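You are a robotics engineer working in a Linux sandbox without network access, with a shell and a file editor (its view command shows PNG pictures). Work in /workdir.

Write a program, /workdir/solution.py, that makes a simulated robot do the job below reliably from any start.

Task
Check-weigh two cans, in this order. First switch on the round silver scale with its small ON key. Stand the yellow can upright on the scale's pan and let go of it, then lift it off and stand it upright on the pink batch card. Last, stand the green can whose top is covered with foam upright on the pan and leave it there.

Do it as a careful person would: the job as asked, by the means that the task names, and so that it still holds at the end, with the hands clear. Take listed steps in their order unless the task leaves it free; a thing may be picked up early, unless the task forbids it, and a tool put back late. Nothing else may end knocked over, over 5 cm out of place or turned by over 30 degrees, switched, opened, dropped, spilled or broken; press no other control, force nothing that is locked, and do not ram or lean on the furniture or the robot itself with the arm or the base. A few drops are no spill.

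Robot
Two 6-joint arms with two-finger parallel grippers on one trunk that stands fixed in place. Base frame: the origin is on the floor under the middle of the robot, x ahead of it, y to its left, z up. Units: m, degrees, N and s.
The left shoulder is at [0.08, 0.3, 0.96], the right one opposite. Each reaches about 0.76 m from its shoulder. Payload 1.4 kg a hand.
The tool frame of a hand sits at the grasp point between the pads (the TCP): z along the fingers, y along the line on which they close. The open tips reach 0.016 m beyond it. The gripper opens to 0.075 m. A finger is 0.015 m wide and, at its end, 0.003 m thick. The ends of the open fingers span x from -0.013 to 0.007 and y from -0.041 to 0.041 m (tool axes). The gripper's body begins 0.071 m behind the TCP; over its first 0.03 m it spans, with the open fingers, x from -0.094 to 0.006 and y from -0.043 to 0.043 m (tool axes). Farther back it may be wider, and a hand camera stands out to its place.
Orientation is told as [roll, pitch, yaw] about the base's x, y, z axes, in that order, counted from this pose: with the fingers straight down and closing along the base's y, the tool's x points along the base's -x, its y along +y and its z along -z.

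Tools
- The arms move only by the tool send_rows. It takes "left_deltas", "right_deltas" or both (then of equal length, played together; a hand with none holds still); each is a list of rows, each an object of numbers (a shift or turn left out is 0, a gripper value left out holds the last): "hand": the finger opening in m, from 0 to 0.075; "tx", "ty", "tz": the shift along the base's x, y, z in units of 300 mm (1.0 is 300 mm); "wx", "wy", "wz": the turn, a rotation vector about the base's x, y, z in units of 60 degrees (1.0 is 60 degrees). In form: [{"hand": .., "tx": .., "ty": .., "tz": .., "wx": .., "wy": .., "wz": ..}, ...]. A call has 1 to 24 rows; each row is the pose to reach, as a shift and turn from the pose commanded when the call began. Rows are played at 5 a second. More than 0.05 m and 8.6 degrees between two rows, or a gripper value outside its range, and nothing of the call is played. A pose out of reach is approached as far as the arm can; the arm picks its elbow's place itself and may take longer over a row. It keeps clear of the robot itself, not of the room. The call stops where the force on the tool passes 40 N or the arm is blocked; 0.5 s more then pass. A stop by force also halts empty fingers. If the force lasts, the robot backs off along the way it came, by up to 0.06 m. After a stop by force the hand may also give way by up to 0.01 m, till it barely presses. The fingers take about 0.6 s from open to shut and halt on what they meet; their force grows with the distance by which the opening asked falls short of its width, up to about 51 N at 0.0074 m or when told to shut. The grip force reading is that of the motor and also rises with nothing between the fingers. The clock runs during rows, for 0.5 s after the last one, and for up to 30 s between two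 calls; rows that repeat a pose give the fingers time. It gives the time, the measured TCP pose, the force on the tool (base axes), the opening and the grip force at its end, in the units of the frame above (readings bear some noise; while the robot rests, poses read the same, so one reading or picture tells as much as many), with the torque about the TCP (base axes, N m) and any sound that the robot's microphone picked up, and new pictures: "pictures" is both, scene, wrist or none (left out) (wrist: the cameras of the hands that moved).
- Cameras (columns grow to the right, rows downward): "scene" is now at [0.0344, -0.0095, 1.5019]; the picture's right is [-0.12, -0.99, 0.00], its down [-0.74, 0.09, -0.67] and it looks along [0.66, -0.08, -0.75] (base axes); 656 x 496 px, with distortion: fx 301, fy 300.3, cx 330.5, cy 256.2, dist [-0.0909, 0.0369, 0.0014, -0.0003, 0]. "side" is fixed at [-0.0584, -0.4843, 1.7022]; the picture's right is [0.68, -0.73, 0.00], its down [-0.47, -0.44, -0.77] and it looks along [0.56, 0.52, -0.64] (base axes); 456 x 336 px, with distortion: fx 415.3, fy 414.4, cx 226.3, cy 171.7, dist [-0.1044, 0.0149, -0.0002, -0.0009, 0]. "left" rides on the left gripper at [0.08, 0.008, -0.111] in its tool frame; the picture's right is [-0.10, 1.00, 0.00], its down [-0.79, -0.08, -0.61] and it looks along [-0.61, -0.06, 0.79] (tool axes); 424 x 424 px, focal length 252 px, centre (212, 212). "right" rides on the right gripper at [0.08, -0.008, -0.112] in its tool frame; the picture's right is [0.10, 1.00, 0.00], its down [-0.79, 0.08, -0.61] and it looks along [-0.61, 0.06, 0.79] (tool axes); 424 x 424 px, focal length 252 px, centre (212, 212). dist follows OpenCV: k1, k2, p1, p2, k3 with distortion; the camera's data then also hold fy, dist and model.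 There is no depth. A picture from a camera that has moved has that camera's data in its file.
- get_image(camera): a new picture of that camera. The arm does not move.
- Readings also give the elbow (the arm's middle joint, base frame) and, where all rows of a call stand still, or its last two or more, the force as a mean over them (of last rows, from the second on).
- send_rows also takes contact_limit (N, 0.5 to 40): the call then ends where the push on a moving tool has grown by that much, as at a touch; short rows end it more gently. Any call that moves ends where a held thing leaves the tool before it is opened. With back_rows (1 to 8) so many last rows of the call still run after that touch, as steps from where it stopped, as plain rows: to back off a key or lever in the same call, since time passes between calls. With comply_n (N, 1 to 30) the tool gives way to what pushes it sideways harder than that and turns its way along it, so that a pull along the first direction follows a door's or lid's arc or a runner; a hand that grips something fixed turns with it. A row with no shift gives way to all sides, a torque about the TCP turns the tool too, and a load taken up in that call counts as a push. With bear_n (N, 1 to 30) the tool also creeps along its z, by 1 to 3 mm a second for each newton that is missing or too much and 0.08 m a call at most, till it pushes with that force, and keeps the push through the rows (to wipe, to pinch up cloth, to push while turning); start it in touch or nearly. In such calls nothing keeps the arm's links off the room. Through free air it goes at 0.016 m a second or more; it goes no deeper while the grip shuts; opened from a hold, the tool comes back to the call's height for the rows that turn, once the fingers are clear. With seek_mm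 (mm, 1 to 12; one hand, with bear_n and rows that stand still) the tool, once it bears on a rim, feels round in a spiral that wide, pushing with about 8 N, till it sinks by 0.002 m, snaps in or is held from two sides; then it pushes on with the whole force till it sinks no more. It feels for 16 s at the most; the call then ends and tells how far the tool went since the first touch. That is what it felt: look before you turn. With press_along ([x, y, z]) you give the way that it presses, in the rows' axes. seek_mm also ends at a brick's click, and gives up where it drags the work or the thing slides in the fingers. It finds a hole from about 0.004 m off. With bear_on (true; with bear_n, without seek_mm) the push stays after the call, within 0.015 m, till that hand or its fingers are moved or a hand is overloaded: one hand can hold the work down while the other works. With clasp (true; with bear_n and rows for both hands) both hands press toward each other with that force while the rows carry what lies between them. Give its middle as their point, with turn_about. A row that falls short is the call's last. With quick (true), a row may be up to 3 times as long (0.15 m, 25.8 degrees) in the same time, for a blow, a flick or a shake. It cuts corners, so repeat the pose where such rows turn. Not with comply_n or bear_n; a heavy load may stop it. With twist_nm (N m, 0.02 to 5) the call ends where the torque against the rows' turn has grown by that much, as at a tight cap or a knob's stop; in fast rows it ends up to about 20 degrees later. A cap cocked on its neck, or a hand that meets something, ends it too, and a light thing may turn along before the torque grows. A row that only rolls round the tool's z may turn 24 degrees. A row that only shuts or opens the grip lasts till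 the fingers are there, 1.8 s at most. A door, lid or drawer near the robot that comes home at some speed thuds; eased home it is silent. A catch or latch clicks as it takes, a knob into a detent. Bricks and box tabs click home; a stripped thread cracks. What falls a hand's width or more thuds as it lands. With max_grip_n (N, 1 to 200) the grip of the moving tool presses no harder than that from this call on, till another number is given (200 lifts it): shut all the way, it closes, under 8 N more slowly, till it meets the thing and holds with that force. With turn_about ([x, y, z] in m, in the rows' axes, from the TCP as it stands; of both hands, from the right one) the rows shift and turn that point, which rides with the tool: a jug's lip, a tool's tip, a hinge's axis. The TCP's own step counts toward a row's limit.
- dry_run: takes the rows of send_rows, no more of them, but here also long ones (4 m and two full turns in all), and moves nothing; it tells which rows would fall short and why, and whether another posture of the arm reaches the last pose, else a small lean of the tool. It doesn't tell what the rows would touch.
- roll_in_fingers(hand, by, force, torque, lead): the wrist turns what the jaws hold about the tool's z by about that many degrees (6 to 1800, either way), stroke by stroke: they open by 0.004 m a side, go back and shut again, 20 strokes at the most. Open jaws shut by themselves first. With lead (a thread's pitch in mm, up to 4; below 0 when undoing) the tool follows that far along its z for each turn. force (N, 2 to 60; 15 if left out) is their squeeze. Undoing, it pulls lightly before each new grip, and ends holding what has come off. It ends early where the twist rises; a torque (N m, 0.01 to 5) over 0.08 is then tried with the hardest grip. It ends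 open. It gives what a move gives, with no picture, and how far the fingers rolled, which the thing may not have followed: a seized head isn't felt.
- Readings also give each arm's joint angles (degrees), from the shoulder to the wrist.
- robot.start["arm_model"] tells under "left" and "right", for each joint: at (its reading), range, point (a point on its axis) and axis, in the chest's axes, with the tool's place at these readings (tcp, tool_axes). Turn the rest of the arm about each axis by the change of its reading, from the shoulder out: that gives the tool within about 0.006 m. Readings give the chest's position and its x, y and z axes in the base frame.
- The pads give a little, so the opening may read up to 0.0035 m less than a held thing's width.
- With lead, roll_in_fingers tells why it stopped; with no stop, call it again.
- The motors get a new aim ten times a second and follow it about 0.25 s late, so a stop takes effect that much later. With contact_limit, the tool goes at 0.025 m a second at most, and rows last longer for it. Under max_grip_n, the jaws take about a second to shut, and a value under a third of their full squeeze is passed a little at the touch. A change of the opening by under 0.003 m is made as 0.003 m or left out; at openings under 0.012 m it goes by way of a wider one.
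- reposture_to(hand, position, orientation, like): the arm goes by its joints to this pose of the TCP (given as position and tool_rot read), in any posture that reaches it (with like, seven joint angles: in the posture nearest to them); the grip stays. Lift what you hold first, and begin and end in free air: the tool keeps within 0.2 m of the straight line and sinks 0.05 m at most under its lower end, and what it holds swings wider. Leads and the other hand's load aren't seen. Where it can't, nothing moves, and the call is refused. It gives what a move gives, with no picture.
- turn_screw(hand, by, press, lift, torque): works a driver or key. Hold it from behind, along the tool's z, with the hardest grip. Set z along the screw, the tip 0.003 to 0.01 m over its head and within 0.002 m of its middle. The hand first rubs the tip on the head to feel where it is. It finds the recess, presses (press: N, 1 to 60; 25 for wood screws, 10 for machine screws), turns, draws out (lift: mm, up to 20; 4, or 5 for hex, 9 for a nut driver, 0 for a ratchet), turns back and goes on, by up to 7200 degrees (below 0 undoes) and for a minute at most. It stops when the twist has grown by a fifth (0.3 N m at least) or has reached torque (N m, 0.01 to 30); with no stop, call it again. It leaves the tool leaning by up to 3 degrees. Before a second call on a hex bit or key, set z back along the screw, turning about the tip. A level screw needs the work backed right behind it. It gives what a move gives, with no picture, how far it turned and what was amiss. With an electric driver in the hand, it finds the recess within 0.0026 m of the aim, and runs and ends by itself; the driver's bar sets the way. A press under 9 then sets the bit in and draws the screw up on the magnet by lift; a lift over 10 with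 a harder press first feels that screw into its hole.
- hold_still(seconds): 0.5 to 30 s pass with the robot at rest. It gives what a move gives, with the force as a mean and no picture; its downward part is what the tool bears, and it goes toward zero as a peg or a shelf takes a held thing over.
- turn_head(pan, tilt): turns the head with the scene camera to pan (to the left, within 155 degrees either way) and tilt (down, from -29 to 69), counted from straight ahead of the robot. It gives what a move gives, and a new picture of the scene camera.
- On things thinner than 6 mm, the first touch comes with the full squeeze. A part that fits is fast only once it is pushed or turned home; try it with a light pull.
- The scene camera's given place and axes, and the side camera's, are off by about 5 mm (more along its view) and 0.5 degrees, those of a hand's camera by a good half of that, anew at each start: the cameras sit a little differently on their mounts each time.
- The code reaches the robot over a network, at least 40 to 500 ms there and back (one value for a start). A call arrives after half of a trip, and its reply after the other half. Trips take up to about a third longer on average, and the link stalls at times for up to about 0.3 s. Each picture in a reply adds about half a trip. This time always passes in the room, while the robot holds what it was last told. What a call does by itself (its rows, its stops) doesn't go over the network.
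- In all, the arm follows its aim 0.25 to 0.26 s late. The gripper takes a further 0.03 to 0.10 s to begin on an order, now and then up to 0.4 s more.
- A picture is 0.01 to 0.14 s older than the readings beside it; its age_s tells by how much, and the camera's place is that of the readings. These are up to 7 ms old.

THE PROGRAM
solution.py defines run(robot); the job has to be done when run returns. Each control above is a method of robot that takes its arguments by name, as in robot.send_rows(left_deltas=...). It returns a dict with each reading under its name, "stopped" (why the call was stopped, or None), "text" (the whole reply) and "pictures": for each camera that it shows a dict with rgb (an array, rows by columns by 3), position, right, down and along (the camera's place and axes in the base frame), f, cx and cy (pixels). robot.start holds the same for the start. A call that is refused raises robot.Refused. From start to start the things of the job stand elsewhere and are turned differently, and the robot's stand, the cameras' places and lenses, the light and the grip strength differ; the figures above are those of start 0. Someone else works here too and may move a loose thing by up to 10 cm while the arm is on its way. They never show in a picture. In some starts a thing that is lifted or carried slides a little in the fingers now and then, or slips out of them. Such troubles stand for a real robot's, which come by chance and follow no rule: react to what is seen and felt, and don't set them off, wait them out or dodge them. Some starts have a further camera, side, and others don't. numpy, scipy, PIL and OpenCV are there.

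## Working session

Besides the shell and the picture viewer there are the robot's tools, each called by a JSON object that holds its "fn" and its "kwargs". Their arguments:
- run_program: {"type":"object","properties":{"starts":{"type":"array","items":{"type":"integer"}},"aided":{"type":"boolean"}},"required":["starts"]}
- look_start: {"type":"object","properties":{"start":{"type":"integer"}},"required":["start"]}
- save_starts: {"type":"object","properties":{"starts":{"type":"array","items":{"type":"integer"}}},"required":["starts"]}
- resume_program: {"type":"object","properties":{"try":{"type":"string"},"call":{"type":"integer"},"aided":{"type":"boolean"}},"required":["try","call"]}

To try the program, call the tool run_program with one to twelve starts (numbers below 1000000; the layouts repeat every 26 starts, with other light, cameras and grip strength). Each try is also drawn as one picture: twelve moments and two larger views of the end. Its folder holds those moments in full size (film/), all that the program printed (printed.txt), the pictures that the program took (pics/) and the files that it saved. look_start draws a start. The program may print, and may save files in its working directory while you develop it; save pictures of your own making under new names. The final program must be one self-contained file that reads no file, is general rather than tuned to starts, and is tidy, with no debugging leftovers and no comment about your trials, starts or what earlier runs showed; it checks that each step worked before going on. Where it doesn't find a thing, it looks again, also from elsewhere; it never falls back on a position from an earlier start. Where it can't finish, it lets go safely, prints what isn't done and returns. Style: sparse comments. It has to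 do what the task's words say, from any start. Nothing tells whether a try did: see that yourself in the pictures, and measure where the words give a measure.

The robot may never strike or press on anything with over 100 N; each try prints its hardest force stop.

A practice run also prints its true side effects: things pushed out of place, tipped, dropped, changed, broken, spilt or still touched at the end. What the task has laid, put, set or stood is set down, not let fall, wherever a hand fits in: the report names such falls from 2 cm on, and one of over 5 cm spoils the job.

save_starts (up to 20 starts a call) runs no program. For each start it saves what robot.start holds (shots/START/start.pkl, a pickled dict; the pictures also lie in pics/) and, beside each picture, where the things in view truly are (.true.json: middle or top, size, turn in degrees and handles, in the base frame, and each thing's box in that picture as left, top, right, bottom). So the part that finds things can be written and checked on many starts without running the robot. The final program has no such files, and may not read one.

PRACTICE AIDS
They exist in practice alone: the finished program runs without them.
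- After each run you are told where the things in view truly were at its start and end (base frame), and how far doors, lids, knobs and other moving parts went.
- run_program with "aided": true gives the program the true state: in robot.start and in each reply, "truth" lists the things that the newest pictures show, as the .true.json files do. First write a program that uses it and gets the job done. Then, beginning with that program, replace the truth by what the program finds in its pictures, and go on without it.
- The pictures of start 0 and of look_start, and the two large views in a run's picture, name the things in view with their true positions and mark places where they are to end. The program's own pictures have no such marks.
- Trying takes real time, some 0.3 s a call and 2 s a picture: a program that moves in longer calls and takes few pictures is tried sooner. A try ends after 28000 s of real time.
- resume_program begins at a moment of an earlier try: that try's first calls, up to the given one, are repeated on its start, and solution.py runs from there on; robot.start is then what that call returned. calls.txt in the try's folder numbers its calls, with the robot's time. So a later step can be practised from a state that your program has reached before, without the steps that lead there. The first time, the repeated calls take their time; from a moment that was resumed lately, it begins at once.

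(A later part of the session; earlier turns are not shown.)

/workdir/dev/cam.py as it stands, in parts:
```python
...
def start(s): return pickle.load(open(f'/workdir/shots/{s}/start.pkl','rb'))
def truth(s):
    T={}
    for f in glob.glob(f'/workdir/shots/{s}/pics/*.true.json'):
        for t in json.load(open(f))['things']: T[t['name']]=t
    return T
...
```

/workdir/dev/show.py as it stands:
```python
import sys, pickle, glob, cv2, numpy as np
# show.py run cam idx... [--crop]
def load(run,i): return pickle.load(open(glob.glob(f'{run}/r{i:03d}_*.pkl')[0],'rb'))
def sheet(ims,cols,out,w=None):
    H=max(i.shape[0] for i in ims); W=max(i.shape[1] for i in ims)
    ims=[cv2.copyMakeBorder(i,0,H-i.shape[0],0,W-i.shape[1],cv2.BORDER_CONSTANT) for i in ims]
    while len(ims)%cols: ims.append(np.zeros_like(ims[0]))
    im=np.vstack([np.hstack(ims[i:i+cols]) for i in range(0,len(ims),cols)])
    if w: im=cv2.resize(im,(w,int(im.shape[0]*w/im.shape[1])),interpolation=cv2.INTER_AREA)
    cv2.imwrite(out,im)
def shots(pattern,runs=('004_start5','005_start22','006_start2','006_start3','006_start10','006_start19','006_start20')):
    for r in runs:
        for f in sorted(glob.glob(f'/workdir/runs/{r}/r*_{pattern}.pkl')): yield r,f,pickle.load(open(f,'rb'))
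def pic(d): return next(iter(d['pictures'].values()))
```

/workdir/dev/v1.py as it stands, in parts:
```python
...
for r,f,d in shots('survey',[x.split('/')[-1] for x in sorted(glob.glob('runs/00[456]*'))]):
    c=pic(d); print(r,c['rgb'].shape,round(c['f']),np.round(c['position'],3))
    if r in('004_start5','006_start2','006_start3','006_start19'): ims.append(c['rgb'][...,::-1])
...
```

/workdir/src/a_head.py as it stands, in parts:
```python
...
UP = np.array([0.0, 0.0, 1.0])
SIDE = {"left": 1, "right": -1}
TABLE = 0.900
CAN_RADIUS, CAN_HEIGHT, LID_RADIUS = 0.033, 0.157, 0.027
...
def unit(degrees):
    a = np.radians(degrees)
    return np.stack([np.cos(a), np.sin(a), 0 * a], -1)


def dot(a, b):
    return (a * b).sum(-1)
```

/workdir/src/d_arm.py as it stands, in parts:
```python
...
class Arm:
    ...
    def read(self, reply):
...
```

View /tmp/a.png

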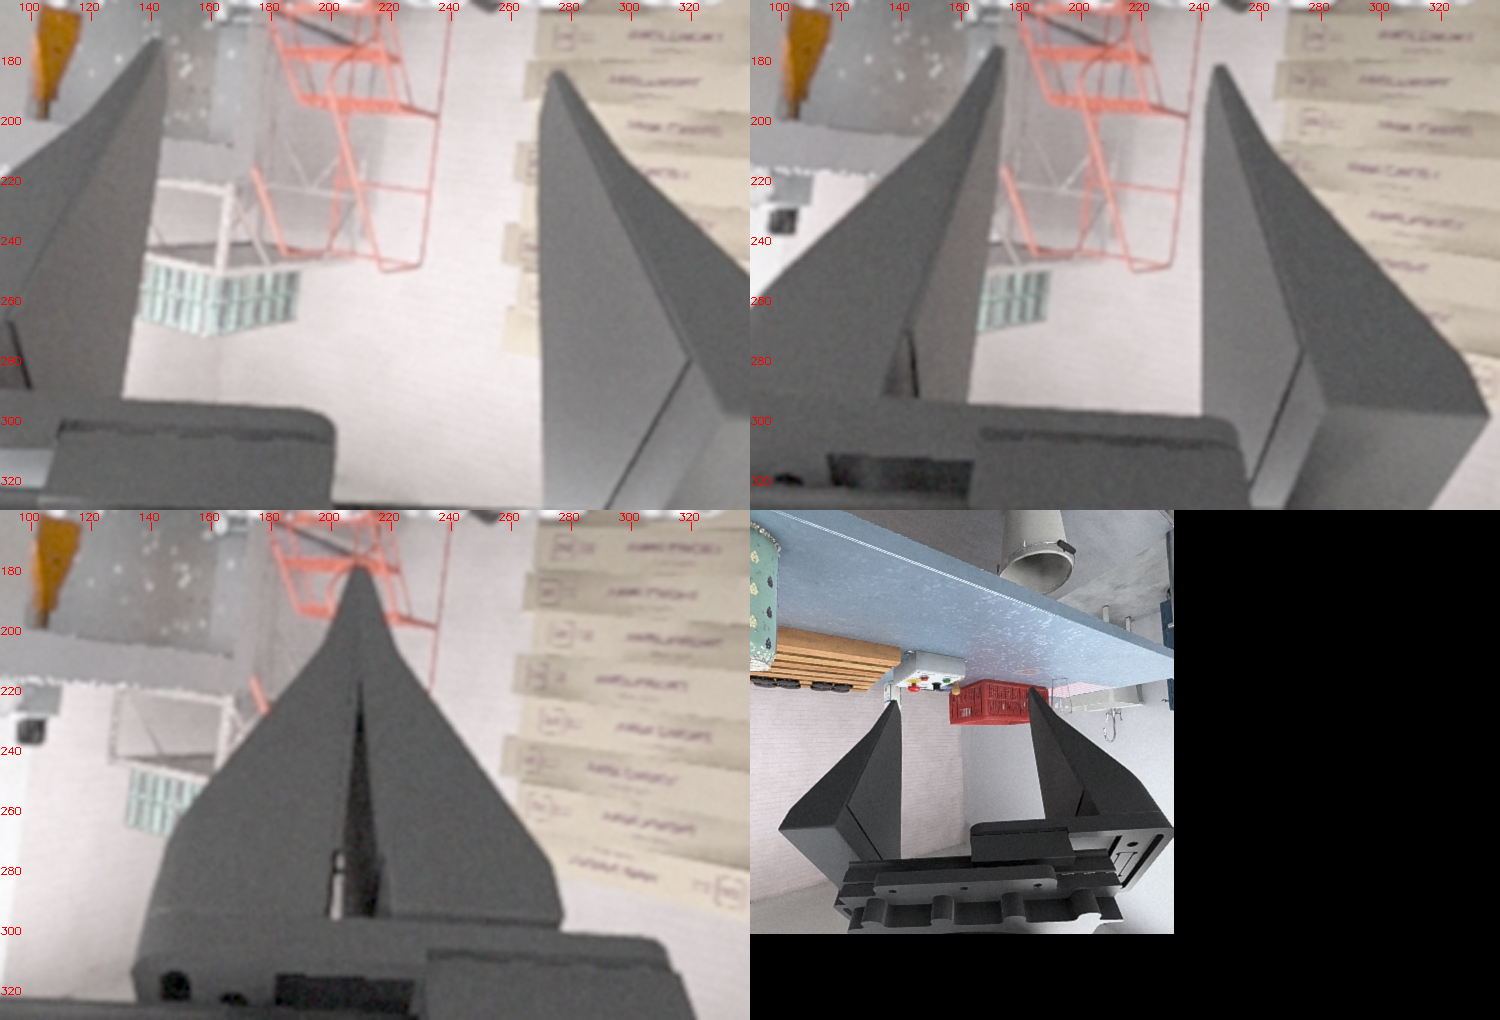

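```bash
cd /workdir
cat > src/e_view.py <<'E'

# ---------------------------------------------------------------- pictures

def search(score, start, spread, first=2000, size=80, rounds=45):
    """The best parameters near start, and their score, by differential evolution."""
    rng = np.random.default_rng(0)
    pool = start + spread * rng.uniform(-1, 1, (first, len(start)))
    value = score(pool)
    best = np.argsort(-value)[:size]
    pool, value = pool[best], value[best]
    for turn in range(rounds):
        leaders = np.argsort(-value)[rng.integers(max(3, size // 2 - turn), size=size)]
        a, b = pool[rng.integers(size, size=(2, size))]
        fresh = pool[leaders] + rng.uniform(0.1, 0.8, (size, 1)) * (a - b)
        fresh_value = score(fresh)
        better = fresh_value > value
        pool[better], value[better] = fresh[better], fresh_value[better]
    return pool[value.argmax()], value.max()


def sample(image, pixels):
    flat = pixels.reshape(-1, 2).astype(np.float32)
    rows = np.resize(flat, (len(flat) // 512 + 1, 512, 2))
    found = cv2.remap(image, rows, None, cv2.INTER_LINEAR).reshape(-1, *image.shape[2:])
    return found[:len(flat)].reshape(pixels.shape[:-1] + image.shape[2:])


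def polyline(corners, parts):
    """Points along the legs between the corners, and the legs' directions."""
    corners = np.asarray(corners, float)
    legs = np.repeat(np.diff(corners, axis=0), parts, 0)
    t = np.concatenate([(np.arange(n) + 0.5) / n for n in np.broadcast_to(parts, len(corners) - 1)])
    points = np.repeat(corners[:-1], parts, 0) + t[:, None] * legs
    return points, legs / np.linalg.norm(legs, axis=1, keepdims=True)


def placed(points, parameters):
    """Points turned about the origin and shifted, for rows of (x, y, z, rotation vector)."""
    turns = Rotation.from_rotvec(parameters[:, 3:], degrees=True).as_matrix()
    return points @ turns.transpose(0, 2, 1) + parameters[:, None, :3]


class View:
    """A picture and its camera. Colours are logs: brightness, red/green and blue/green."""

    def __init__(self, picture):
        self.position = np.array(picture["position"], float)
        self.axes = np.array([picture[key] for key in ("right", "down", "along")], float)
        self.focal = picture["f"], picture.get("fy", picture["f"])
        self.centre = picture["cx"], picture["cy"]
        self.dist = [float(k) for k in picture.get("dist", np.zeros(5))]
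        self.rgb = rgb = cv2.GaussianBlur(picture["rgb"].astype(np.float32), (0, 0), 0.7)
        red, green, blue = np.log(rgb + 4).transpose(2, 0, 1)
        self.colour = np.dstack([(red + green + blue) / 3, red - green, blue - green])
        grey = (np.abs(self.colour[..., 1:]).max(-1) < 0.25) & (rgb.max(-1) < 240) & (rgb.min(-1) > 25)
        self.colour -= np.median(self.colour[grey], 0) if grey.any() else 0
        self.clear = np.ones(rgb.shape[:2], np.float32)
        self.slopes = {}

    def pixels(self, points):
        local = (points - self.position).astype(np.float32) @ self.axes.T.astype(np.float32)
        depth = local[..., 2].clip(0.01)
        x, y = local[..., 0] / depth, local[..., 1] / depth
        if any(self.dist):
            k1, k2, p1, p2, _ = self.dist
            r = np.minimum(x * x + y * y, 3)
            k = 1 + r * (k1 + k2 * r)
            x, y = (x * k + 2 * p1 * x * y + p2 * (r + 2 * x * x),
                    y * k + 2 * p2 * x * y + p1 * (r + 2 * y * y))
        return np.stack([self.focal[0] * x + self.centre[0], self.focal[1] * y + self.centre[1]], -1)

    def at(self, image, points):
        return sample(image, self.pixels(points))

    def hide(self, centres, radii):
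        """Leave the picture behind these balls out of account."""
        depths = (centres - self.position) @ self.axes[2]
        for pixel, radius, depth in zip(self.pixels(centres), radii, depths):
            if depth > 0.05 and np.abs(pixel).max() < 2000:
                size = self.focal[0] * radius / depth
                cv2.circle(self.clear, tuple(int(p) for p in pixel), int(size + 1), 0, -1)

    def across(self, points, ahead):
        """Pixels of points on a curve, and its normals there, from points just ahead on it."""
        pixels = self.pixels(points)
        step = self.pixels(ahead) - pixels
        step /= np.hypot(step[..., :1], step[..., 1:]) + 1e-9
        return pixels, step[..., ::-1] * np.float32([1, -1])

    def edges(self, pixels, normals, blur=1.0, full=0.06):
        """How clearly an edge runs through each pixel, from 0 to 1."""
        if blur not in self.slopes:
            smooth = cv2.GaussianBlur(self.colour * np.float32([0.7, 1, 1]), (0, 0), blur)
            gx, gy = (cv2.Sobel(smooth, -1, *order, scale=blur / 8) for order in ((1, 0), (0, 1)))
            self.slopes[blur] = np.dstack([dot(gx, gx), dot(gx, gy), dot(gy, gy)])
        xx, xy, yy = np.moveaxis(sample(self.slopes[blur], pixels), -1, 0)
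        nx, ny = normals[..., 0], normals[..., 1]
        normal = (xx * nx * nx + 2 * xy * nx * ny + yy * ny * ny).clip(0)
        strength = np.sqrt((normal - 3 * (xx + yy - normal)).clip(0))
        return strength / (strength + full)
E
cat > dev/lib.py <<'E'
import sys; sys.path.insert(0,'/workdir/dev')
import glob as _g
from show import *; from cam import *; from kin import read_pose
def SAY(*a): pass
def LOG(*a): pass
def KEEP(r,*a,**k): return r
def NOTE(*a,**k): pass
for _f in sorted(_g.glob('/workdir/src/*.py')): exec(compile(open(_f).read(),_f,'exec'))
np.set_printoptions(precision=4, suppress=True, linewidth=200)
ALL=[x.split('/')[-1] for x in sorted(_g.glob('/workdir/runs/00[456]*'))]
CAMAX={'left':np.array([[-0.0978,0.9952,0.0007],[-0.7865,-0.0768,-0.6128],[-0.6098,-0.0604,0.7902]]),'right':np.array([[0.0972,0.9953,0.0011],[-0.7864,0.0775,-0.6128],[-0.61,0.0587,0.7902]])}
def toolpic(c,h):
    d=dict(c); d['position']=np.array([.08,.008*SIDE[h],-.1124]); d['right'],d['down'],d['along']=CAMAX[h]; return d
def dots(im,px,col,k=1):
    for x,y in np.reshape(px,(-1,2)):
        if abs(x)<3000 and abs(y)<3000: cv2.circle(im,(int(round((x+.5)*k-.5)),int(round((y+.5)*k-.5))),1,col,-1)
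E
cat > dev/f1.py <<'E'
from lib import *
# triangulate
c=toolpic(pic(next(shots('open_right',('006_start20',)))[2]),'right')
def T(obs):
    rs=[]
    for w,s,uv in obs:
        o=c['position'].copy(); d=ray(c,uv); o[1]-=s*w/2
        o[1]*=s; d[1]*=s; rs.append((o,d))
    return tri(rs)
print('apex',T([(.075,1,(275,183)),(.04,1,(246,181)),(0,1,(210,178)),(.075,-1,(141,173)),(.04,-1,(173,175)),(0,-1,(208,178))]))
print('knee',T([(.075,1,(298,213)),(.04,1,(264,211)),(0,1,(223,208)),(.075,-1,(116,200)),(.04,-1,(154,203)),(0,-1,(197,208))]))
print('knee2',T([(.04,1,(326,277)),(0,1,(273,275)),(0,-1,(147,268))]))
print('corner',T([(.04,1,(336,298)),(0,1,(277,296)),(0,-1,(138,294))]))
print('inner',T([(.075,1,(270,196)),(.04,1,(241,194)),(.075,-1,(144,186)),(.04,-1,(174,189))]))
print('inner2',T([(.075,1,(270,290)),(.04,1,(240,288)),(.075,-1,(132,278)),(.04,-1,(164,281))]))
E
cd dev && python3 f1.py
```

```text
apex [0.004  0.0017 0.0189]
knee [ 0.0046  0.0075 -0.011 ]
knee2 [ 0.0022  0.0248 -0.0489]
corner [ 0.0013  0.0253 -0.0585]
inner [-0.0126  0.0037  0.0298]
inner2 [-0.0511  0.0045 -0.0163]
```

```bash
cd /workdir/dev && cat > f2.py <<'E'
from lib import *
groups=[]
for r in ('004_start5','005_start22','006_start2','006_start3','006_start10','006_start19','006_start20'):
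    g=[]
    for tag,w in (('open_right',.075),('half_right',.04),('closed_right',0),('key',0),('pre_?_right',.075)):
        for _,f,d in list(shots(tag,(r,)))[:1]: g.append((View(toolpic(pic(d),'right')),w))
    groups.append(g)
    groups.append([(View(toolpic(pic(d),'left')),.075) for tag in ('park_left','pre_?_left') for _,f,d in list(shots(tag,(r,)))[:2]])
for s in range(40):
    st=start(s)
    for h in SIDE: groups.append([(View(toolpic(st['pictures'][h],h)),.075)])
def outline(m,w):
    C=np.array([(m[0],0,-.03),(-.011,0,m[1]),(m[2],0,m[3]),(m[2],m[4],m[3]),(m[5],m[6],m[7]),(m[8],m[9],-.045)])
    P,D=polyline(C,[8,2,2,7,7]); P=P+[0,w/2,0]
    return np.r_[P,P*[1,-1,1]],np.r_[D,D*[1,-1,1]],np.r_[np.ones(len(P)),-np.ones(len(P))]
def sc(v,P,D,S,w,sh):
    Q=P+sh[:,None]; px,n=v.across(Q,Q+.002*D); n=n*S[:,None]
    b=v.colour[...,0]; i,o=sample(b,px+1.5*n),sample(b,px-1.5*n)
    e=np.tanh((o-i)/.6)
    use=np.ones(len(P),bool)
    if w<.01: use[:10]=False; use[len(P)//2:len(P)//2+10]=False
    return e[:,use].mean(1)
m=np.array([-.052,.016,.004,.016,.003,.005,.007,-.012,.003,.022])
for it in range(4):
    M=[]
    for g in groups:
        O=[outline(m,w) for v,w in g]
        p,val=search(lambda sh:sum(sc(v,*o,w,sh) for (v,w),o in zip(g,O))/len(g),np.zeros(3),np.ones(3)*.01,800,30,25); M.append(np.r_[p,val])
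    M=np.array(M); print(M.mean(0),M.std(0),M[:,3].min())
    sh=M[:,:3]-M[:,:3].mean(0); m=m+M[:,:3].mean(0)[[0,2,0,2,1,0,1,2,0,1]]*[1,1,1,1,0,1,0,1,1,0]
    def tot(m):
        O={w:outline(m,w) for w in (0,.04,.075)}
        return -sum(sc(v,*O[w],w,s[None])[0] for g,s in list(zip(groups,sh))[:50] for v,w in g)
    m=optimize.minimize(lambda q:tot(q/1000),m*1000,method='Powell',options=dict(maxfev=250,xtol=.05)).x/1000; print(m,tot(m))
print(M[:14])
np.save('/tmp/m.npy',m)
E
time python3 f2.py
```

```text
[ 0.0005 -0.0023  0.0043  0.1315] [0.0097 0.0154 0.0102 0.0496] 0.04694654792547226
[-0.0504  0.0187  0.0045  0.0202  0.0024  0.0036  0.0038  0.0005  0.0036  0.0214] -4.6523023
[-0.004  -0.0005  0.0014  0.1548] [0.0108 0.0066 0.0109 0.0519] 0.08605753630399704
[-0.0534  0.0175 -0.0002  0.0214  0.0036 -0.0009  0.0026  0.0159 -0.0021  0.0222] -12.515639
[-0.001  -0.0005 -0.0004  0.2314] [0.0079 0.0043 0.0083 0.0448] 0.10803425312042236
[-0.0546  0.0158 -0.0013  0.0205  0.0035 -0.0012  0.0024  0.0155 -0.004   0.0228] -17.46862
[-0.0019 -0.0005  0.001   0.2336] [0.0082 0.0043 0.0074 0.0468] 0.10444994270801544
[-0.0554  0.0161 -0.0033  0.0214  0.0034 -0.003   0.0023  0.0166 -0.005   0.0227] -16.635334
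[[ 0.0049 -0.0067 -0.0055  0.2052]
 [ 0.0003 -0.0001  0.0095  0.2321]
 [ 0.0081 -0.0047 -0.0115  0.1877]
 [-0.0017  0.0001  0.006   0.2397]
 [ 0.0079  0.0071 -0.0085  0.1422]
 [-0.0014  0.0007  0.0069  0.2354]
 [ 0.0098 -0.0033 -0.0108  0.1656]
 [-0.0002 -0.0054  0.003   0.2361]
 [-0.0086 -0.     -0.0009  0.1044]
 [-0.018   0.0006 -0.0106  0.2294]
 [ 0.0096 -0.0067 -0.012   0.1782]
 [-0.014   0.0017 -0.0039  0.2459]
 [ 0.007  -0.007  -0.0079  0.1443]
 [-0.0077 -0.0004  0.0007  0.2423]]
real	0m34.985s
user	0m33.244s
sys	0m0.681s
```

```bash
cd /workdir/dev && sed -i 's/i,o=sample(b,px+1.5\*n),sample(b,px-1.5\*n)/o,i=sample(b,px+1.5*n),sample(b,px-1.5*n)/' f2.py && time python3 f2.py
```

```text
[ 0.0015 -0.0007 -0.0033  0.4557] [0.0066 0.0029 0.0093 0.1951] 0.14523690938949585
[-0.0386  0.0129  0.0053  0.014   0.0018  0.006   0.0071 -0.0152  0.0039  0.0219] -50.79891
[-0.0011 -0.0009  0.0005  0.5534] [0.0075 0.0033 0.0117 0.2394] 0.1888757348060608
[-0.0397  0.0136  0.0042  0.0144  0.0018  0.0044  0.0071 -0.0138  0.0034  0.0216] -46.009144
[ 0.0006 -0.0007 -0.0005  0.5574] [0.0061 0.0028 0.0088 0.2376] 0.18996180593967438
[-0.0383  0.0131  0.0048  0.0138  0.0018  0.005   0.0071 -0.0143  0.0037  0.0215] -51.243866
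[ 0.0008 -0.0004 -0.0013  0.5538] [0.0045 0.002  0.0047 0.2394] 0.18901517987251282
[-0.0372  0.0112  0.0056  0.0126  0.0017  0.0062  0.0067 -0.0155  0.0041  0.0211] -58.309647
[[-0.0007 -0.0018  0.0017  0.7115]
 [ 0.0026  0.0005  0.0034  0.8298]
 [ 0.0013  0.0001 -0.0035  0.7786]
 [ 0.0016  0.0003 -0.001   0.8655]
 [-0.      0.003   0.0003  0.7922]
 [ 0.0007  0.0015  0.0004  0.7819]
 [ 0.0039  0.0011 -0.0049  0.8257]
 [ 0.0025 -0.0043 -0.0033  0.8156]
 [ 0.0063 -0.0006 -0.0067  0.8081]
 [ 0.0057  0.0011 -0.0026  0.7634]
 [ 0.     -0.0011  0.      0.8472]
 [ 0.0042  0.0025 -0.0032  0.8328]
 [ 0.0029 -0.0021 -0.0022  0.7952]
 [ 0.0021  0.0005 -0.0052  0.8434]]
real	0m34.998s
user	0m33.993s
sys	0m0.495s
```

```bash
cd /workdir/dev && python3 - <<'E'
import re
s=open('f2.py').read()
s=s.replace("m=np.array([-.052,.016,.004,.016,.003,.005,.007,-.012,.003,.022])","m=np.array([-.038,.014,.005,.015,.002,.006,.007,-.014,.004,.0215])")
s=s.replace("M=np.array(M); print","M=np.array(M); ok=M[:,3]>.65; groups=[g for g,o in zip(groups,ok) if o]; M=M[ok]; print(len(M)); print")
s=s.replace("[:50]","")
s+='''
ims=[]
for g,q in list(zip(groups,M))[:8]:
    v,w=g[0] if len(g)<5 else g[-1]; im=cv2.resize((255*(v.rgb/255)**.6).astype(np.uint8)[150:310,60:360,::-1],None,fx=1.25,fy=1.25); P,D,S=outline(m,w); dots(im,v.pixels(P+q[:3]-M[:,:3].mean(0))-[60,150],(0,0,255),1.25); ims.append(im)
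sheet(ims,4,'/tmp/a.png')
'''
open('f2.py','w').write(s)
E
python3 f2.py
```

```text
39
[ 0.0021  0.0003 -0.0025  0.8142] [0.002  0.0019 0.0029 0.0431] 0.7139115333557129
[-0.0351  0.0089  0.0078  0.0116  0.0016  0.0083  0.0065 -0.0163  0.0058  0.0212] -61.87548
39
[ 0.0001  0.0003 -0.0002  0.8175] [0.002  0.0019 0.0028 0.0426] 0.7126854658126831
[-0.0351  0.0089  0.0077  0.0118  0.0016  0.0085  0.0064 -0.0163  0.0063  0.0206] -62.145245
39
[ 0.      0.0003 -0.0002  0.8193] [0.002  0.0019 0.003  0.042 ] 0.7190490365028381
[-0.0352  0.0088  0.0076  0.0117  0.0017  0.0085  0.0061 -0.0153  0.007   0.0199] -62.28589
39
[ 0.      0.0003 -0.0002  0.8209] [0.002  0.0019 0.0029 0.0416] 0.7165924906730652
[-0.0351  0.0088  0.0075  0.0119  0.0017  0.0084  0.006  -0.0155  0.0073  0.0195] -62.385635
[[-0.0034 -0.0018  0.004   0.7312]
 [ 0.0001  0.0005  0.0048  0.8281]
 [-0.0013 -0.     -0.0013  0.7984]
 [-0.001   0.0004  0.0007  0.8636]
 [-0.0026  0.003   0.0022  0.8079]
 [-0.0018  0.0015  0.0018  0.7715]
 [ 0.0013  0.0011 -0.0026  0.8401]
 [ 0.     -0.0042 -0.0021  0.8007]
 [ 0.0039 -0.0007 -0.0049  0.8316]
 [ 0.0031  0.0011 -0.0011  0.7585]
 [-0.0026 -0.0011  0.0022  0.8613]
 [ 0.0017  0.0025 -0.0017  0.8264]
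 [ 0.0004 -0.0022 -0.0003  0.8125]
 [-0.0003  0.0006 -0.0041  0.8371]]
```

```bash
cd /workdir/dev && cat > f3.py <<'E'
from lib import *
import colorsys
# u-v scatter of can interiors, hand cams: grey-world vs gripper reference, and head cam
def inner(v,xy,z0=.93,z1=1.03,span=45):
    b=np.degrees(np.arctan2(*(v.position[:2]-xy)[::-1]))
    A,Z=np.meshgrid(b+np.linspace(-span,span,25),np.linspace(z0,z1,40))
    P=np.r_[xy,0]+.033*unit(A)+Z[...,None]*UP; px=v.pixels(P).reshape(-1,2); px=px[(px>1).all(1)]
    return sample(v.colour,px)
def plot(C,col,im):
    for l,u,w in C:
        x,y=int(200+u*160),int(200-w*110)
        if 0<=x<400 and 0<=y<400: im[y,x]=np.maximum(im[y,x]-np.array(col),0)
def blank():
    im=np.full((400,400,3),255.)
    for t in np.arange(-2,2,.2):
        for a,k,s in ((0,160,1),(1,110,-1)):
            p=int(200+s*t*k)
            if 0<=p<400:
                if a==0: im[:,p]=150 if abs(t)<.01 else 225
                else: im[p]=150 if abs(t)<.01 else 225
    return im
ims=[blank() for _ in range(6)]
for r,f,d in shots('pre_*'):
    v=View(pic(d)); k='pre_Y' in f; name='pilsner can' if k else 'foamy dark ale can'
    xy=np.array([t for t in d['truth'] if t['name']==name][0]['centre'][:2]); C=inner(v,xy,span=30)
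    g=np.median(v.colour[335:375,130:300].reshape(-1,3),0); print(r,f[-16:],g)
    plot(C,(60,60,60),ims[0 if k else 3]); plot(C-g,(60,60,60),ims[1 if k else 4])
for r,f,d in shots('survey',ALL):
    v=View(pic(d))
    for k,name in ((2,'pilsner can'),(5,'foamy dark ale can')):
        xy=np.array([t for t in d['truth'] if t['name']==name][0]['centre'][:2]); plot(inner(v,xy,span=30),(60,60,60),ims[k])
sheet([i.astype(np.uint8) for i in ims],3,'/tmp/a.png')
E
python3 f3.py | awk 'NR%2==1'
```

```text
004_start5 9_pre_Y_left.pkl [-0.7187 -0.0397  0.0294]
004_start5 2_pre_F_left.pkl [-0.6659 -0.0384  0.0187]
005_start22 9_pre_Y_left.pkl [-1.0673 -0.0229  0.0138]
005_start22 2_pre_F_left.pkl [-0.8647 -0.0168 -0.0012]
006_start2 _pre_Y_right.pkl [-1.0095 -0.0125  0.0083]
006_start2 2_pre_F_left.pkl [-0.9234 -0.012   0.0087]
006_start3 9_pre_Y_left.pkl [-0.9629 -0.0046  0.0029]
006_start3 _pre_F_right.pkl [-0.9797  0.0016  0.0245]
006_start10 _pre_Y_right.pkl [-0.9919 -0.0191  0.0483]
006_start10 2_pre_F_left.pkl [-1.072  -0.0159  0.004 ]
006_start19 _pre_Y_right.pkl [-0.9679 -0.0047  0.0087]
006_start19 2_pre_F_left.pkl [-1.0929 -0.0122  0.0083]
006_start20 9_pre_Y_left.pkl [-1.2903 -0.024   0.0551]
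006_start20 2_pre_F_left.pkl [-1.3543 -0.0276  0.0118]
```

View /tmp/a.png

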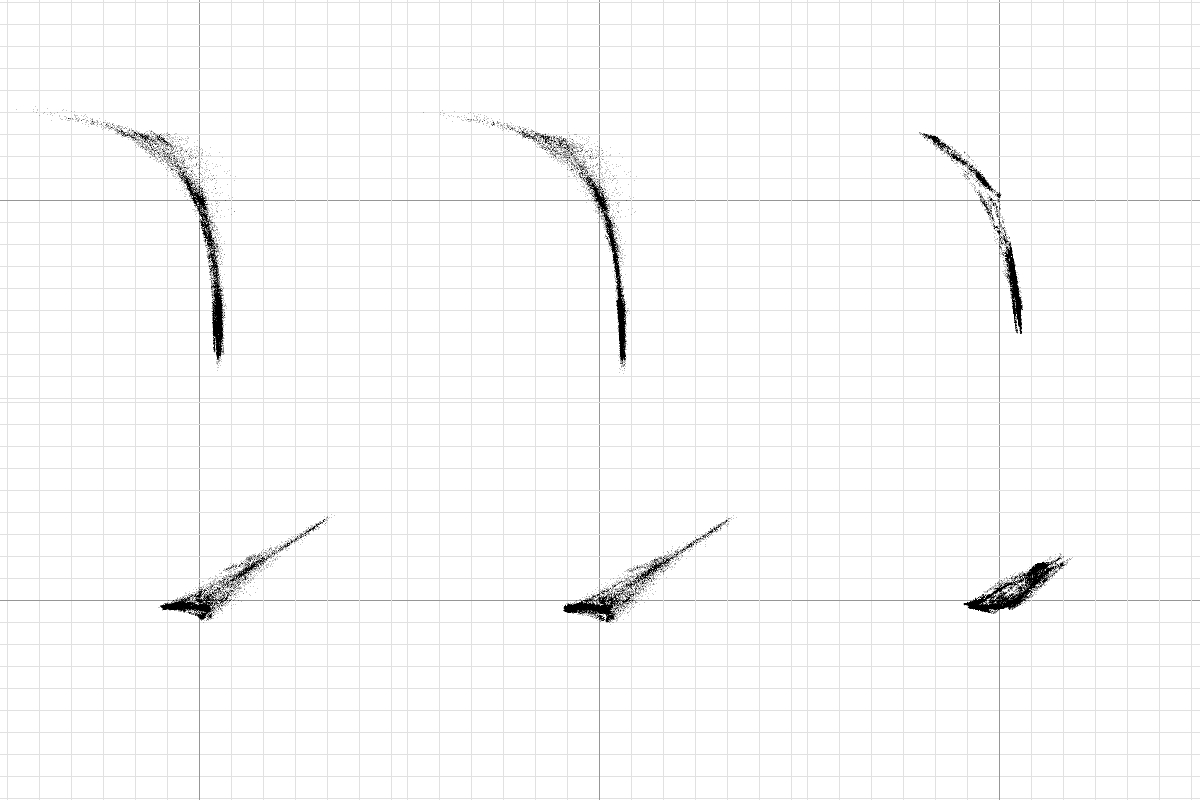

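```bash
cd /workdir && cat > src/f_find.py <<'E'

# ---------------------------------------------------------------- finding things

def ramp(value, low, high):
    return ((value - low) / (high - low)).clip(0, 1)


def paint(view, name):
    """How much each pixel looks like the named colour, from 0 to 1."""
    light, red, blue = np.moveaxis(view.colour, -1, 0)
    if name == "yellow":
        return ramp(-blue - 2.2 * red.clip(0.05), 0.08, 0.26) * ramp(red, -0.08, -0.02)
    if name == "blue":
        return ramp(blue - red, 0.42, 0.62) * ramp(blue, 0.22, 0.32)
    if name == "green":
        return ramp(red, -0.05, -0.11) * ramp(blue, 0.03, -0.01) * ramp(blue, -0.22, -0.14)
    if name == "purple":
        return ramp(red, 0.06, 0.14) * ramp(blue - 0.62 * red, -0.02, 0.05) * ramp(light, 0.1, -0.2)
    if name == "pink":
        return ramp(red, 0.07, 0.16) * ramp(blue - 0.15 * red, -0.02, 0.03) * ramp(light, -0.4, -0.1)
    return ramp(-blue - red.clip(0) * 1.5, 0.02, 0.13) * ramp(red, -0.2, -0.13) * ramp(blue, -0.45, -0.3)


def ring(radius, height, angles):
    return radius * unit(angles) + np.asarray(height)[..., None] * UP


def seen_mean(values, seen):
    """The mean over the points in sight; with few of them it tends to zero."""
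    return dot(values, seen) / (seen.sum(-1) + 0.15 * seen.shape[-1]) * 1.15


class CanModel:
    """Rates places of a can of one colour in one picture; a place is the middle of its foot."""

    def __init__(self, view, colour):
        self.view = view
        main, label = paint(view, colour), paint(view, {"yellow": "blue", "green": "purple"}[colour])
        self.maps = np.dstack([main, np.maximum(main, label), view.clear])

    def facing(self, feet):
        towards = self.view.position - feet
        return (np.degrees(np.arctan2(towards[:, 1], towards[:, 0]))[:, None],
                np.degrees(np.arccos(CAN_RADIUS / np.hypot(*towards[:, :2].T).clip(0.04)))[:, None])

    def colours(self, feet):
        """The share of the can's colours on its side, less that beside it."""
        bearing, half = self.facing(feet)
        turn, height = (a.ravel() for a in np.meshgrid(np.linspace(-0.75, 0.75, 5),
                                                       np.linspace(0.02, 0.135, 6)))
        side = feet[:, None] + ring(CAN_RADIUS, height, bearing + half * turn)
        main, own, seen = np.moveaxis(self.view.at(self.maps, side), -1, 0)
        beside = feet[:, None] + ring(0.043, height[::2], bearing + half * np.resize([1, -1], 15))
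        spill = self.view.at(self.maps[..., 1], beside).mean(1)
        return seen_mean(own, seen) * ramp(seen_mean(main, seen), 0, 0.15) - 0.4 * spill

    def outline(self, feet):
        """Points on the sides, the lid's rim and the foot, and points just ahead of them."""
        bearing, half = self.facing(feet)
        heights, arc = np.linspace(0.012, 0.14, 16), np.linspace(-65, 65, 8)
        rim = np.linspace(-160, 160, 16) if self.view.position[2] > feet[0, 2] + 0.2 else arc
        return [np.concatenate([ring(CAN_RADIUS, heights + step / 1000, bearing + half),
                                ring(CAN_RADIUS, heights + step / 1000, bearing - half),
                                ring(LID_RADIUS, CAN_HEIGHT, bearing + rim + step),
                                ring(CAN_RADIUS - 0.002, 0.004, bearing + arc + step)], 1)
                for step in (0, 2)]

    def edges(self, feet, leans=None, blur=1.0):
        points, ahead = (p if leans is None else p @ leans for p in self.outline(feet))
        pixels, normals = self.view.across(feet[:, None] + points, feet[:, None] + ahead)
        return seen_mean(self.view.edges(pixels, normals, blur), sample(self.view.clear, pixels))


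def foam(view, foot):
    """How creamy and grainy a can's top is; bare lids are neutral and smooth."""
    top = foot + np.concatenate([ring(r, CAN_HEIGHT, np.arange(0, 360, 15.0)) for r in (0.006, 0.013, 0.019)])
    unclipped = view.at(view.rgb, top).max(-1) < 245
    return float(np.mean(-view.at(view.colour, top)[:, 2] * unclipped))


def find_cans(view, colour, floor=TABLE, near=None, within=0.14):
    """Upright cans of a colour in a head picture, as (foot, score), best first."""
    model = CanModel(view, colour)
    low, high = ((0.25, -0.9), (0.95, 0.9)) if near is None else (near[:2] - within, near[:2] + within)
    feet = np.stack(np.meshgrid(np.arange(low[0], high[0], 0.007), np.arange(low[1], high[1], 0.007),
                                floor), -1).reshape(-1, 3)
    value = model.colours(feet)
    cans = []
    while value.max() > 0.25 and len(cans) < 12:
        first = feet[value.argmax()]

        def rate(xy):
            foot = np.c_[xy, np.full(len(xy), floor)]
            return model.edges(foot) + 0.3 * model.colours(foot)

        xy, score = search(rate, first[:2], np.array([0.025, 0.015]), 250, 16, 12)
        value[np.minimum(np.hypot(*(feet - first)[:, :2].T), np.hypot(*(feet[:, :2] - xy).T)) < 0.052] = 0
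        cans.append((np.r_[xy, floor], score))
    cans.sort(key=lambda can: -can[1])
    return [(foot, score) for i, (foot, score) in enumerate(cans)
            if all(np.linalg.norm(foot - other) > 0.055 for other, _ in cans[:i])]
E
cat > dev/t1.py <<'E'
from lib import *
import time
def scenes():
    for s in range(40):
        st=start(s); yield f's{s}',st['pictures']['scene'],truth(s),st
    for r,f,d in shots('survey',ALL): yield r,pic(d),{t['name']:t for t in d['truth']},d
if __name__=='__main__':
  for n,c,T,st in scenes():
    v=View(c); t0=time.time()
    Y=find_cans(v,'yellow'); G=find_cans(v,'green')
    def e(f,name): return ((f[:2]-T[name]['centre'][:2])*1000).round().astype(int) if name in T else None
    fo=sorted([(round(foam(v,f),3),round(float(s),2),i) for i,(f,s) in enumerate(G)])[::-1]
    print(n,'Y',e(Y[0][0],'pilsner can'),[round(float(s),2) for f,s in Y],'F',e(G[fo[0][2]][0],'foamy dark ale can'),[x[:2] for x in fo[:3]],len(G),'min',round(float(G[-1][1]),2),round(time.time()-t0,1))
E
cd dev && python3 t1.py
```

```text
s0 Y [8 5] [0.73, 0.26] F [57 31] [(0.374, 0.39), (0.071, 0.48), (0.004, 0.46)] 6 min 0.13 0.5
s1 Y [0 4] [0.65, 0.27] F [51 33] [(0.389, 0.37), (0.077, 0.56), (0.003, 0.38)] 8 min 0.24 0.4
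s2 Y [ 2 -3] [0.72, 0.26, 0.24] F [   0 -807] [(0.021, 0.4), (0.018, 0.45), (0.009, 0.52)] 8 min 0.34 0.5
s3 Y [ 0 -3] [0.73] F [ 3 -3] [(0.08, 0.6), (-0.013, 0.62)] 2 min 0.6 0.3
s4 Y [ 2 -2] [0.66, 0.26] F [ 1 -3] [(0.076, 0.58), (0.002, 0.5), (-0.034, 0.45)] 5 min 0.43 0.5
s5 Y [17 -2] [0.79, 0.23] F [-155 -174] [(0.684, 0.36), (0.076, 0.63), (0.0, 0.35)] 6 min 0.28 0.5
s6 Y [5 7] [0.81, 0.18] F [91 42] [(0.388, 0.35), (0.0, 0.41), (0.0, 0.27)] 9 min 0.26 0.4
s7 Y [5 6] [0.75, 0.29] F [-218 -812] [(0.0, 0.32), (0.0, 0.32), (0.0, 0.24)] 7 min 0.24 0.4
s8 Y [-2 -5] [0.74, 0.38, 0.3] F [ 4 -5] [(0.088, 0.46), (0.008, 0.52), (-0.002, 0.26)] 5 min 0.26 0.4
s9 Y [-4  5] [0.73] F [  58 -861] [(0.0, 0.32), (0.0, 0.2), (-0.014, 0.44)] 4 min 0.2 0.4
s10 Y [ 5 -4] [0.81, 0.52, 0.28] F [ 3 -6] [(0.069, 0.45), (0.017, 0.53), (0.0, 0.25)] 6 min 0.25 0.4
s11 Y [ 0 10] [0.76, 0.4, 0.3] F [ -26 -490] [(0.008, 0.51), (0.001, 0.4), (-0.008, 0.64)] 3 min 0.4 0.4
s12 Y [-5  1] [0.75, 0.41, 0.26] F [0 2] [(0.077, 0.42), (0.006, 0.51), (-0.0, 0.2)] 6 min 0.2 0.4
s13 Y [0 5] [0.78, 0.26] F [-185 -114] [(0.724, 0.33), (0.107, 0.58), (0.021, 0.3)] 7 min 0.25 0.4
s14 Y [16  4] [0.77, 0.26] F [13  0] [(0.067, 0.57), (0.013, 0.53), (0.002, 0.32)] 6 min 0.24 0.4
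s15 Y [7 3] [0.76, 0.45, 0.28] F [-162 -139] [(0.802, 0.25), (0.078, 0.59), (0.003, 0.53)] 7 min 0.22 0.4
s16 Y [2 1] [0.69, 0.2] F [-1 -3] [(0.074, 0.53), (0.015, 0.35), (0.015, 0.27)] 10 min 0.21 0.4
s17 Y [6 5] [0.77, 0.26] F [8 5] [(0.075, 0.48), (0.005, 0.54), (0.0, 0.42)] 7 min 0.28 0.4
s18 Y [ 4 11] [0.79, 0.2] F [-130 -200] [(0.785, 0.3), (0.081, 0.43), (0.009, 0.33)] 9 min 0.3 0.4
s19 Y [ 3 -2] [0.8, 0.28] F [-1 -3] [(0.079, 0.59), (0.013, 0.51), (0.007, 0.44)] 6 min 0.24 0.4
s20 Y [1 5] [0.76, 0.18] F [3 4] [(0.055, 0.44), (0.0, 0.44), (0.0, 0.27)] 9 min 0.27 0.4
s21 Y [-4  1] [0.82, 0.44] F [-10  -1] [(0.062, 0.58), (0.0, 0.41), (0.0, 0.36)] 8 min 0.27 0.4
s22 Y [ 8 -1] [0.77] F [ 9 -1] [(0.082, 0.53), (0.003, 0.39), (0.0, 0.36)] 6 min 0.23 0.4
s23 Y [ 5 -4] [0.78, 0.43, 0.17] F [ 5 -3] [(0.071, 0.58), (0.0, 0.29), (-0.022, 0.38)] 6 min 0.29 0.4
s24 Y [ 5 12] [0.76, 0.25] F [ 2 11] [(0.068, 0.46), (0.001, 0.55), (-0.001, 0.42)] 5 min 0.29 0.4
s25 Y [14  4] [0.72, 0.48, 0.21] F [12  3] [(0.077, 0.31), (0.0, 0.41), (-0.013, 0.38)] 6 min 0.31 0.4
s26 Y [8 8] [0.77, 0.3, 0.21] F [16 12] [(0.082, 0.48), (0.007, 0.52), (0.004, 0.41)] 5 min 0.25 0.4
s27 Y [ 6 -2] [0.69, 0.28] F [3 2] [(0.055, 0.53), (0.012, 0.54), (0.0, 0.27)] 6 min 0.24 0.4
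s28 Y [2 5] [0.71, 0.26] F [  25 -841] [(0.0, 0.54), (0.0, 0.41), (-0.01, 0.44)] 8 min 0.29 0.4
s29 Y [3 5] [0.74, 0.46, 0.21] F [1 3] [(0.085, 0.61), (-0.011, 0.57), (-0.029, 0.42)] 3 min 0.42 0.3
s30 Y [ 7 -3] [0.66, 0.21] F [13 -4] [(0.026, 0.59), (-0.003, 0.4), (-0.004, 0.55)] 5 min 0.4 0.4
s31 Y [-5  8] [0.69, 0.2] F [-6  2] [(0.071, 0.54), (0.015, 0.33), (0.005, 0.39)] 7 min 0.27 0.4
s32 Y [-3  4] [0.8, 0.4, 0.2] F [  -80 -1046] [(0.015, 0.34), (0.001, 0.35), (-0.001, 0.33)] 7 min 0.33 0.4
s33 Y [-2 -4] [0.73, 0.26] F [ -82 -775] [(0.007, 0.21), (0.005, 0.55), (0.002, 0.23)] 5 min 0.21 0.4
s34 Y [3 8] [0.75, 0.22] F [3 9] [(0.077, 0.5), (0.004, 0.52), (0.003, 0.44)] 4 min 0.44 0.4
s35 Y [6 0] [0.73, 0.19] F [ -20 -976] [(0.0, 0.32), (0.0, 0.28), (-0.002, 0.31)] 5 min 0.28 0.4
s36 Y [0 3] [0.77, 0.5, 0.29] F [ 42 -40] [(0.671, 0.34), (0.077, 0.44), (-0.0, 0.56)] 6 min 0.29 0.4
s37 Y [-13  -1] [0.78, 0.27] F [-7 -4] [(0.078, 0.47), (0.025, 0.31), (0.006, 0.57)] 4 min 0.31 0.4
s38 Y [-2 -3] [0.72, 0.23] F [-2 -4] [(0.077, 0.42), (0.003, 0.52), (0.0, 0.42)] 5 min 0.42 0.4
s39 Y [8 6] [0.79, 0.26] F [11  9] [(0.064, 0.56), (-0.015, 0.56), (-0.062, 0.58)] 5 min 0.43 0.4
004_start5 Y [17 -2] [0.8, 0.21] F [24 -1] [(0.072, 0.6), (0.04, 0.45), (0.0, 0.5)] 10 min 0.33 0.4
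005_start10 Y [ 4 -3] [0.81, 0.54, 0.18] F [ 5 -1] [(0.066, 0.45), (0.015, 0.55), (0.011, 0.29)] 8 min 0.29 0.4
005_start16 Y [0 1] [0.67, 0.41, 0.17] F [-3 -3] [(0.069, 0.53), (0.012, 0.43), (0.01, 0.3)] 9 min 0.3 0.4
005_start19 Y [ 8 -3] [0.79, 0.18] F [ 3 -3] [(0.075, 0.59), (0.014, 0.53), (0.007, 0.39)] 7 min 0.35 0.4
005_start2 Y [ 4 -1] [0.72, 0.19] F [1 3] [(0.072, 0.56), (0.043, 0.43), (0.02, 0.48)] 9 min 0.31 0.4
005_start20 Y [2 5] [0.78, 0.36, 0.18] F [1 4] [(0.067, 0.56), (0.01, 0.47), (-0.003, 0.51)] 9 min 0.3 0.4
005_start22 Y [ 9 -2] [0.78, 0.21] F [7 2] [(0.085, 0.54), (0.0, 0.39), (-0.007, 0.47)] 7 min 0.39 0.4
005_start3 Y [ 3 -2] [0.78, 0.2] F [ 65 -21] [(0.168, 0.32), (0.074, 0.62), (-0.001, 0.42)] 6 min 0.3 0.4
005_start30 Y [ 5 -3] [0.66, 0.19, 0.18] F [12 -5] [(0.058, 0.58), (0.003, 0.56), (0.0, 0.47)] 8 min 0.29 0.4
006_start10 Y [ 5 -3] [0.8, 0.19] F [ 6 -1] [(0.061, 0.43), (0.011, 0.56), (0.01, 0.29)] 7 min 0.29 0.4
006_start19 Y [ 5 -2] [0.79, 0.17] F [ 3 -2] [(0.074, 0.59), (0.012, 0.53), (0.01, 0.38)] 8 min 0.35 0.4
006_start2 Y [ 2 -1] [0.73, 0.17] F [1 4] [(0.078, 0.55), (0.02, 0.42), (0.017, 0.5)] 11 min 0.3 0.4
006_start20 Y [2 5] [0.78, 0.18] F [1 4] [(0.051, 0.57), (-0.0, 0.46), (0.0, 0.33)] 8 min 0.33 0.4
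006_start3 Y [ 2 -2] [0.77, 0.21] F [ 69 -18] [(0.173, 0.33), (0.171, 0.34), (0.082, 0.63)] 7 min 0.26 0.4
```

```bash
cd /workdir/dev && cat > t2.py <<'E'
from t1 import *
ims=[]
for n,c,T,st in scenes():
    if n not in sys.argv[1:]: continue
    v=View(c); name='foamy dark ale can'; p=np.r_[T[name]['centre'][:2],.9]
    G=find_cans(v,'green',near=p,within=.03); m=CanModel(v,'green')
    u=v.pixels(p+[0,0,.08]).astype(int); o=u-[32,48]; k=3.5
    def crop(a): return cv2.resize(a[o[1]:o[1]+96,o[0]:o[0]+64],None,fx=k,fy=k,interpolation=cv2.INTER_CUBIC)
    im=crop(c['rgb'][...,::-1].copy())
    for f,s in G[:1]: dots(im,v.pixels(f+m.outline(f[None])[0])-o,(0,0,255),k); print(n,m.edges(f[None]),m.colours(f[None]))
    ims+=[im,crop((np.dstack([paint(v,'purple'),paint(v,'green'),paint(v,'x')])*255).astype(np.uint8))]
sheet(ims,6,'/tmp/a.png')
E
python3 t2.py s25 s30 s5 s10 s12 s20 s3 s27 s38
```

```text
s3 [0.4902] [0.3797]
s5 [0.476] [0.4985]
s10 [0.3428] [0.3475]
s12 [0.2986] [0.4065]
s20 [0.3286] [0.375]
s25 [0.2274] [0.2823]
s27 [0.4134] [0.4006]
s30 [0.4531] [0.441]
s38 [0.3032] [0.3977]
```

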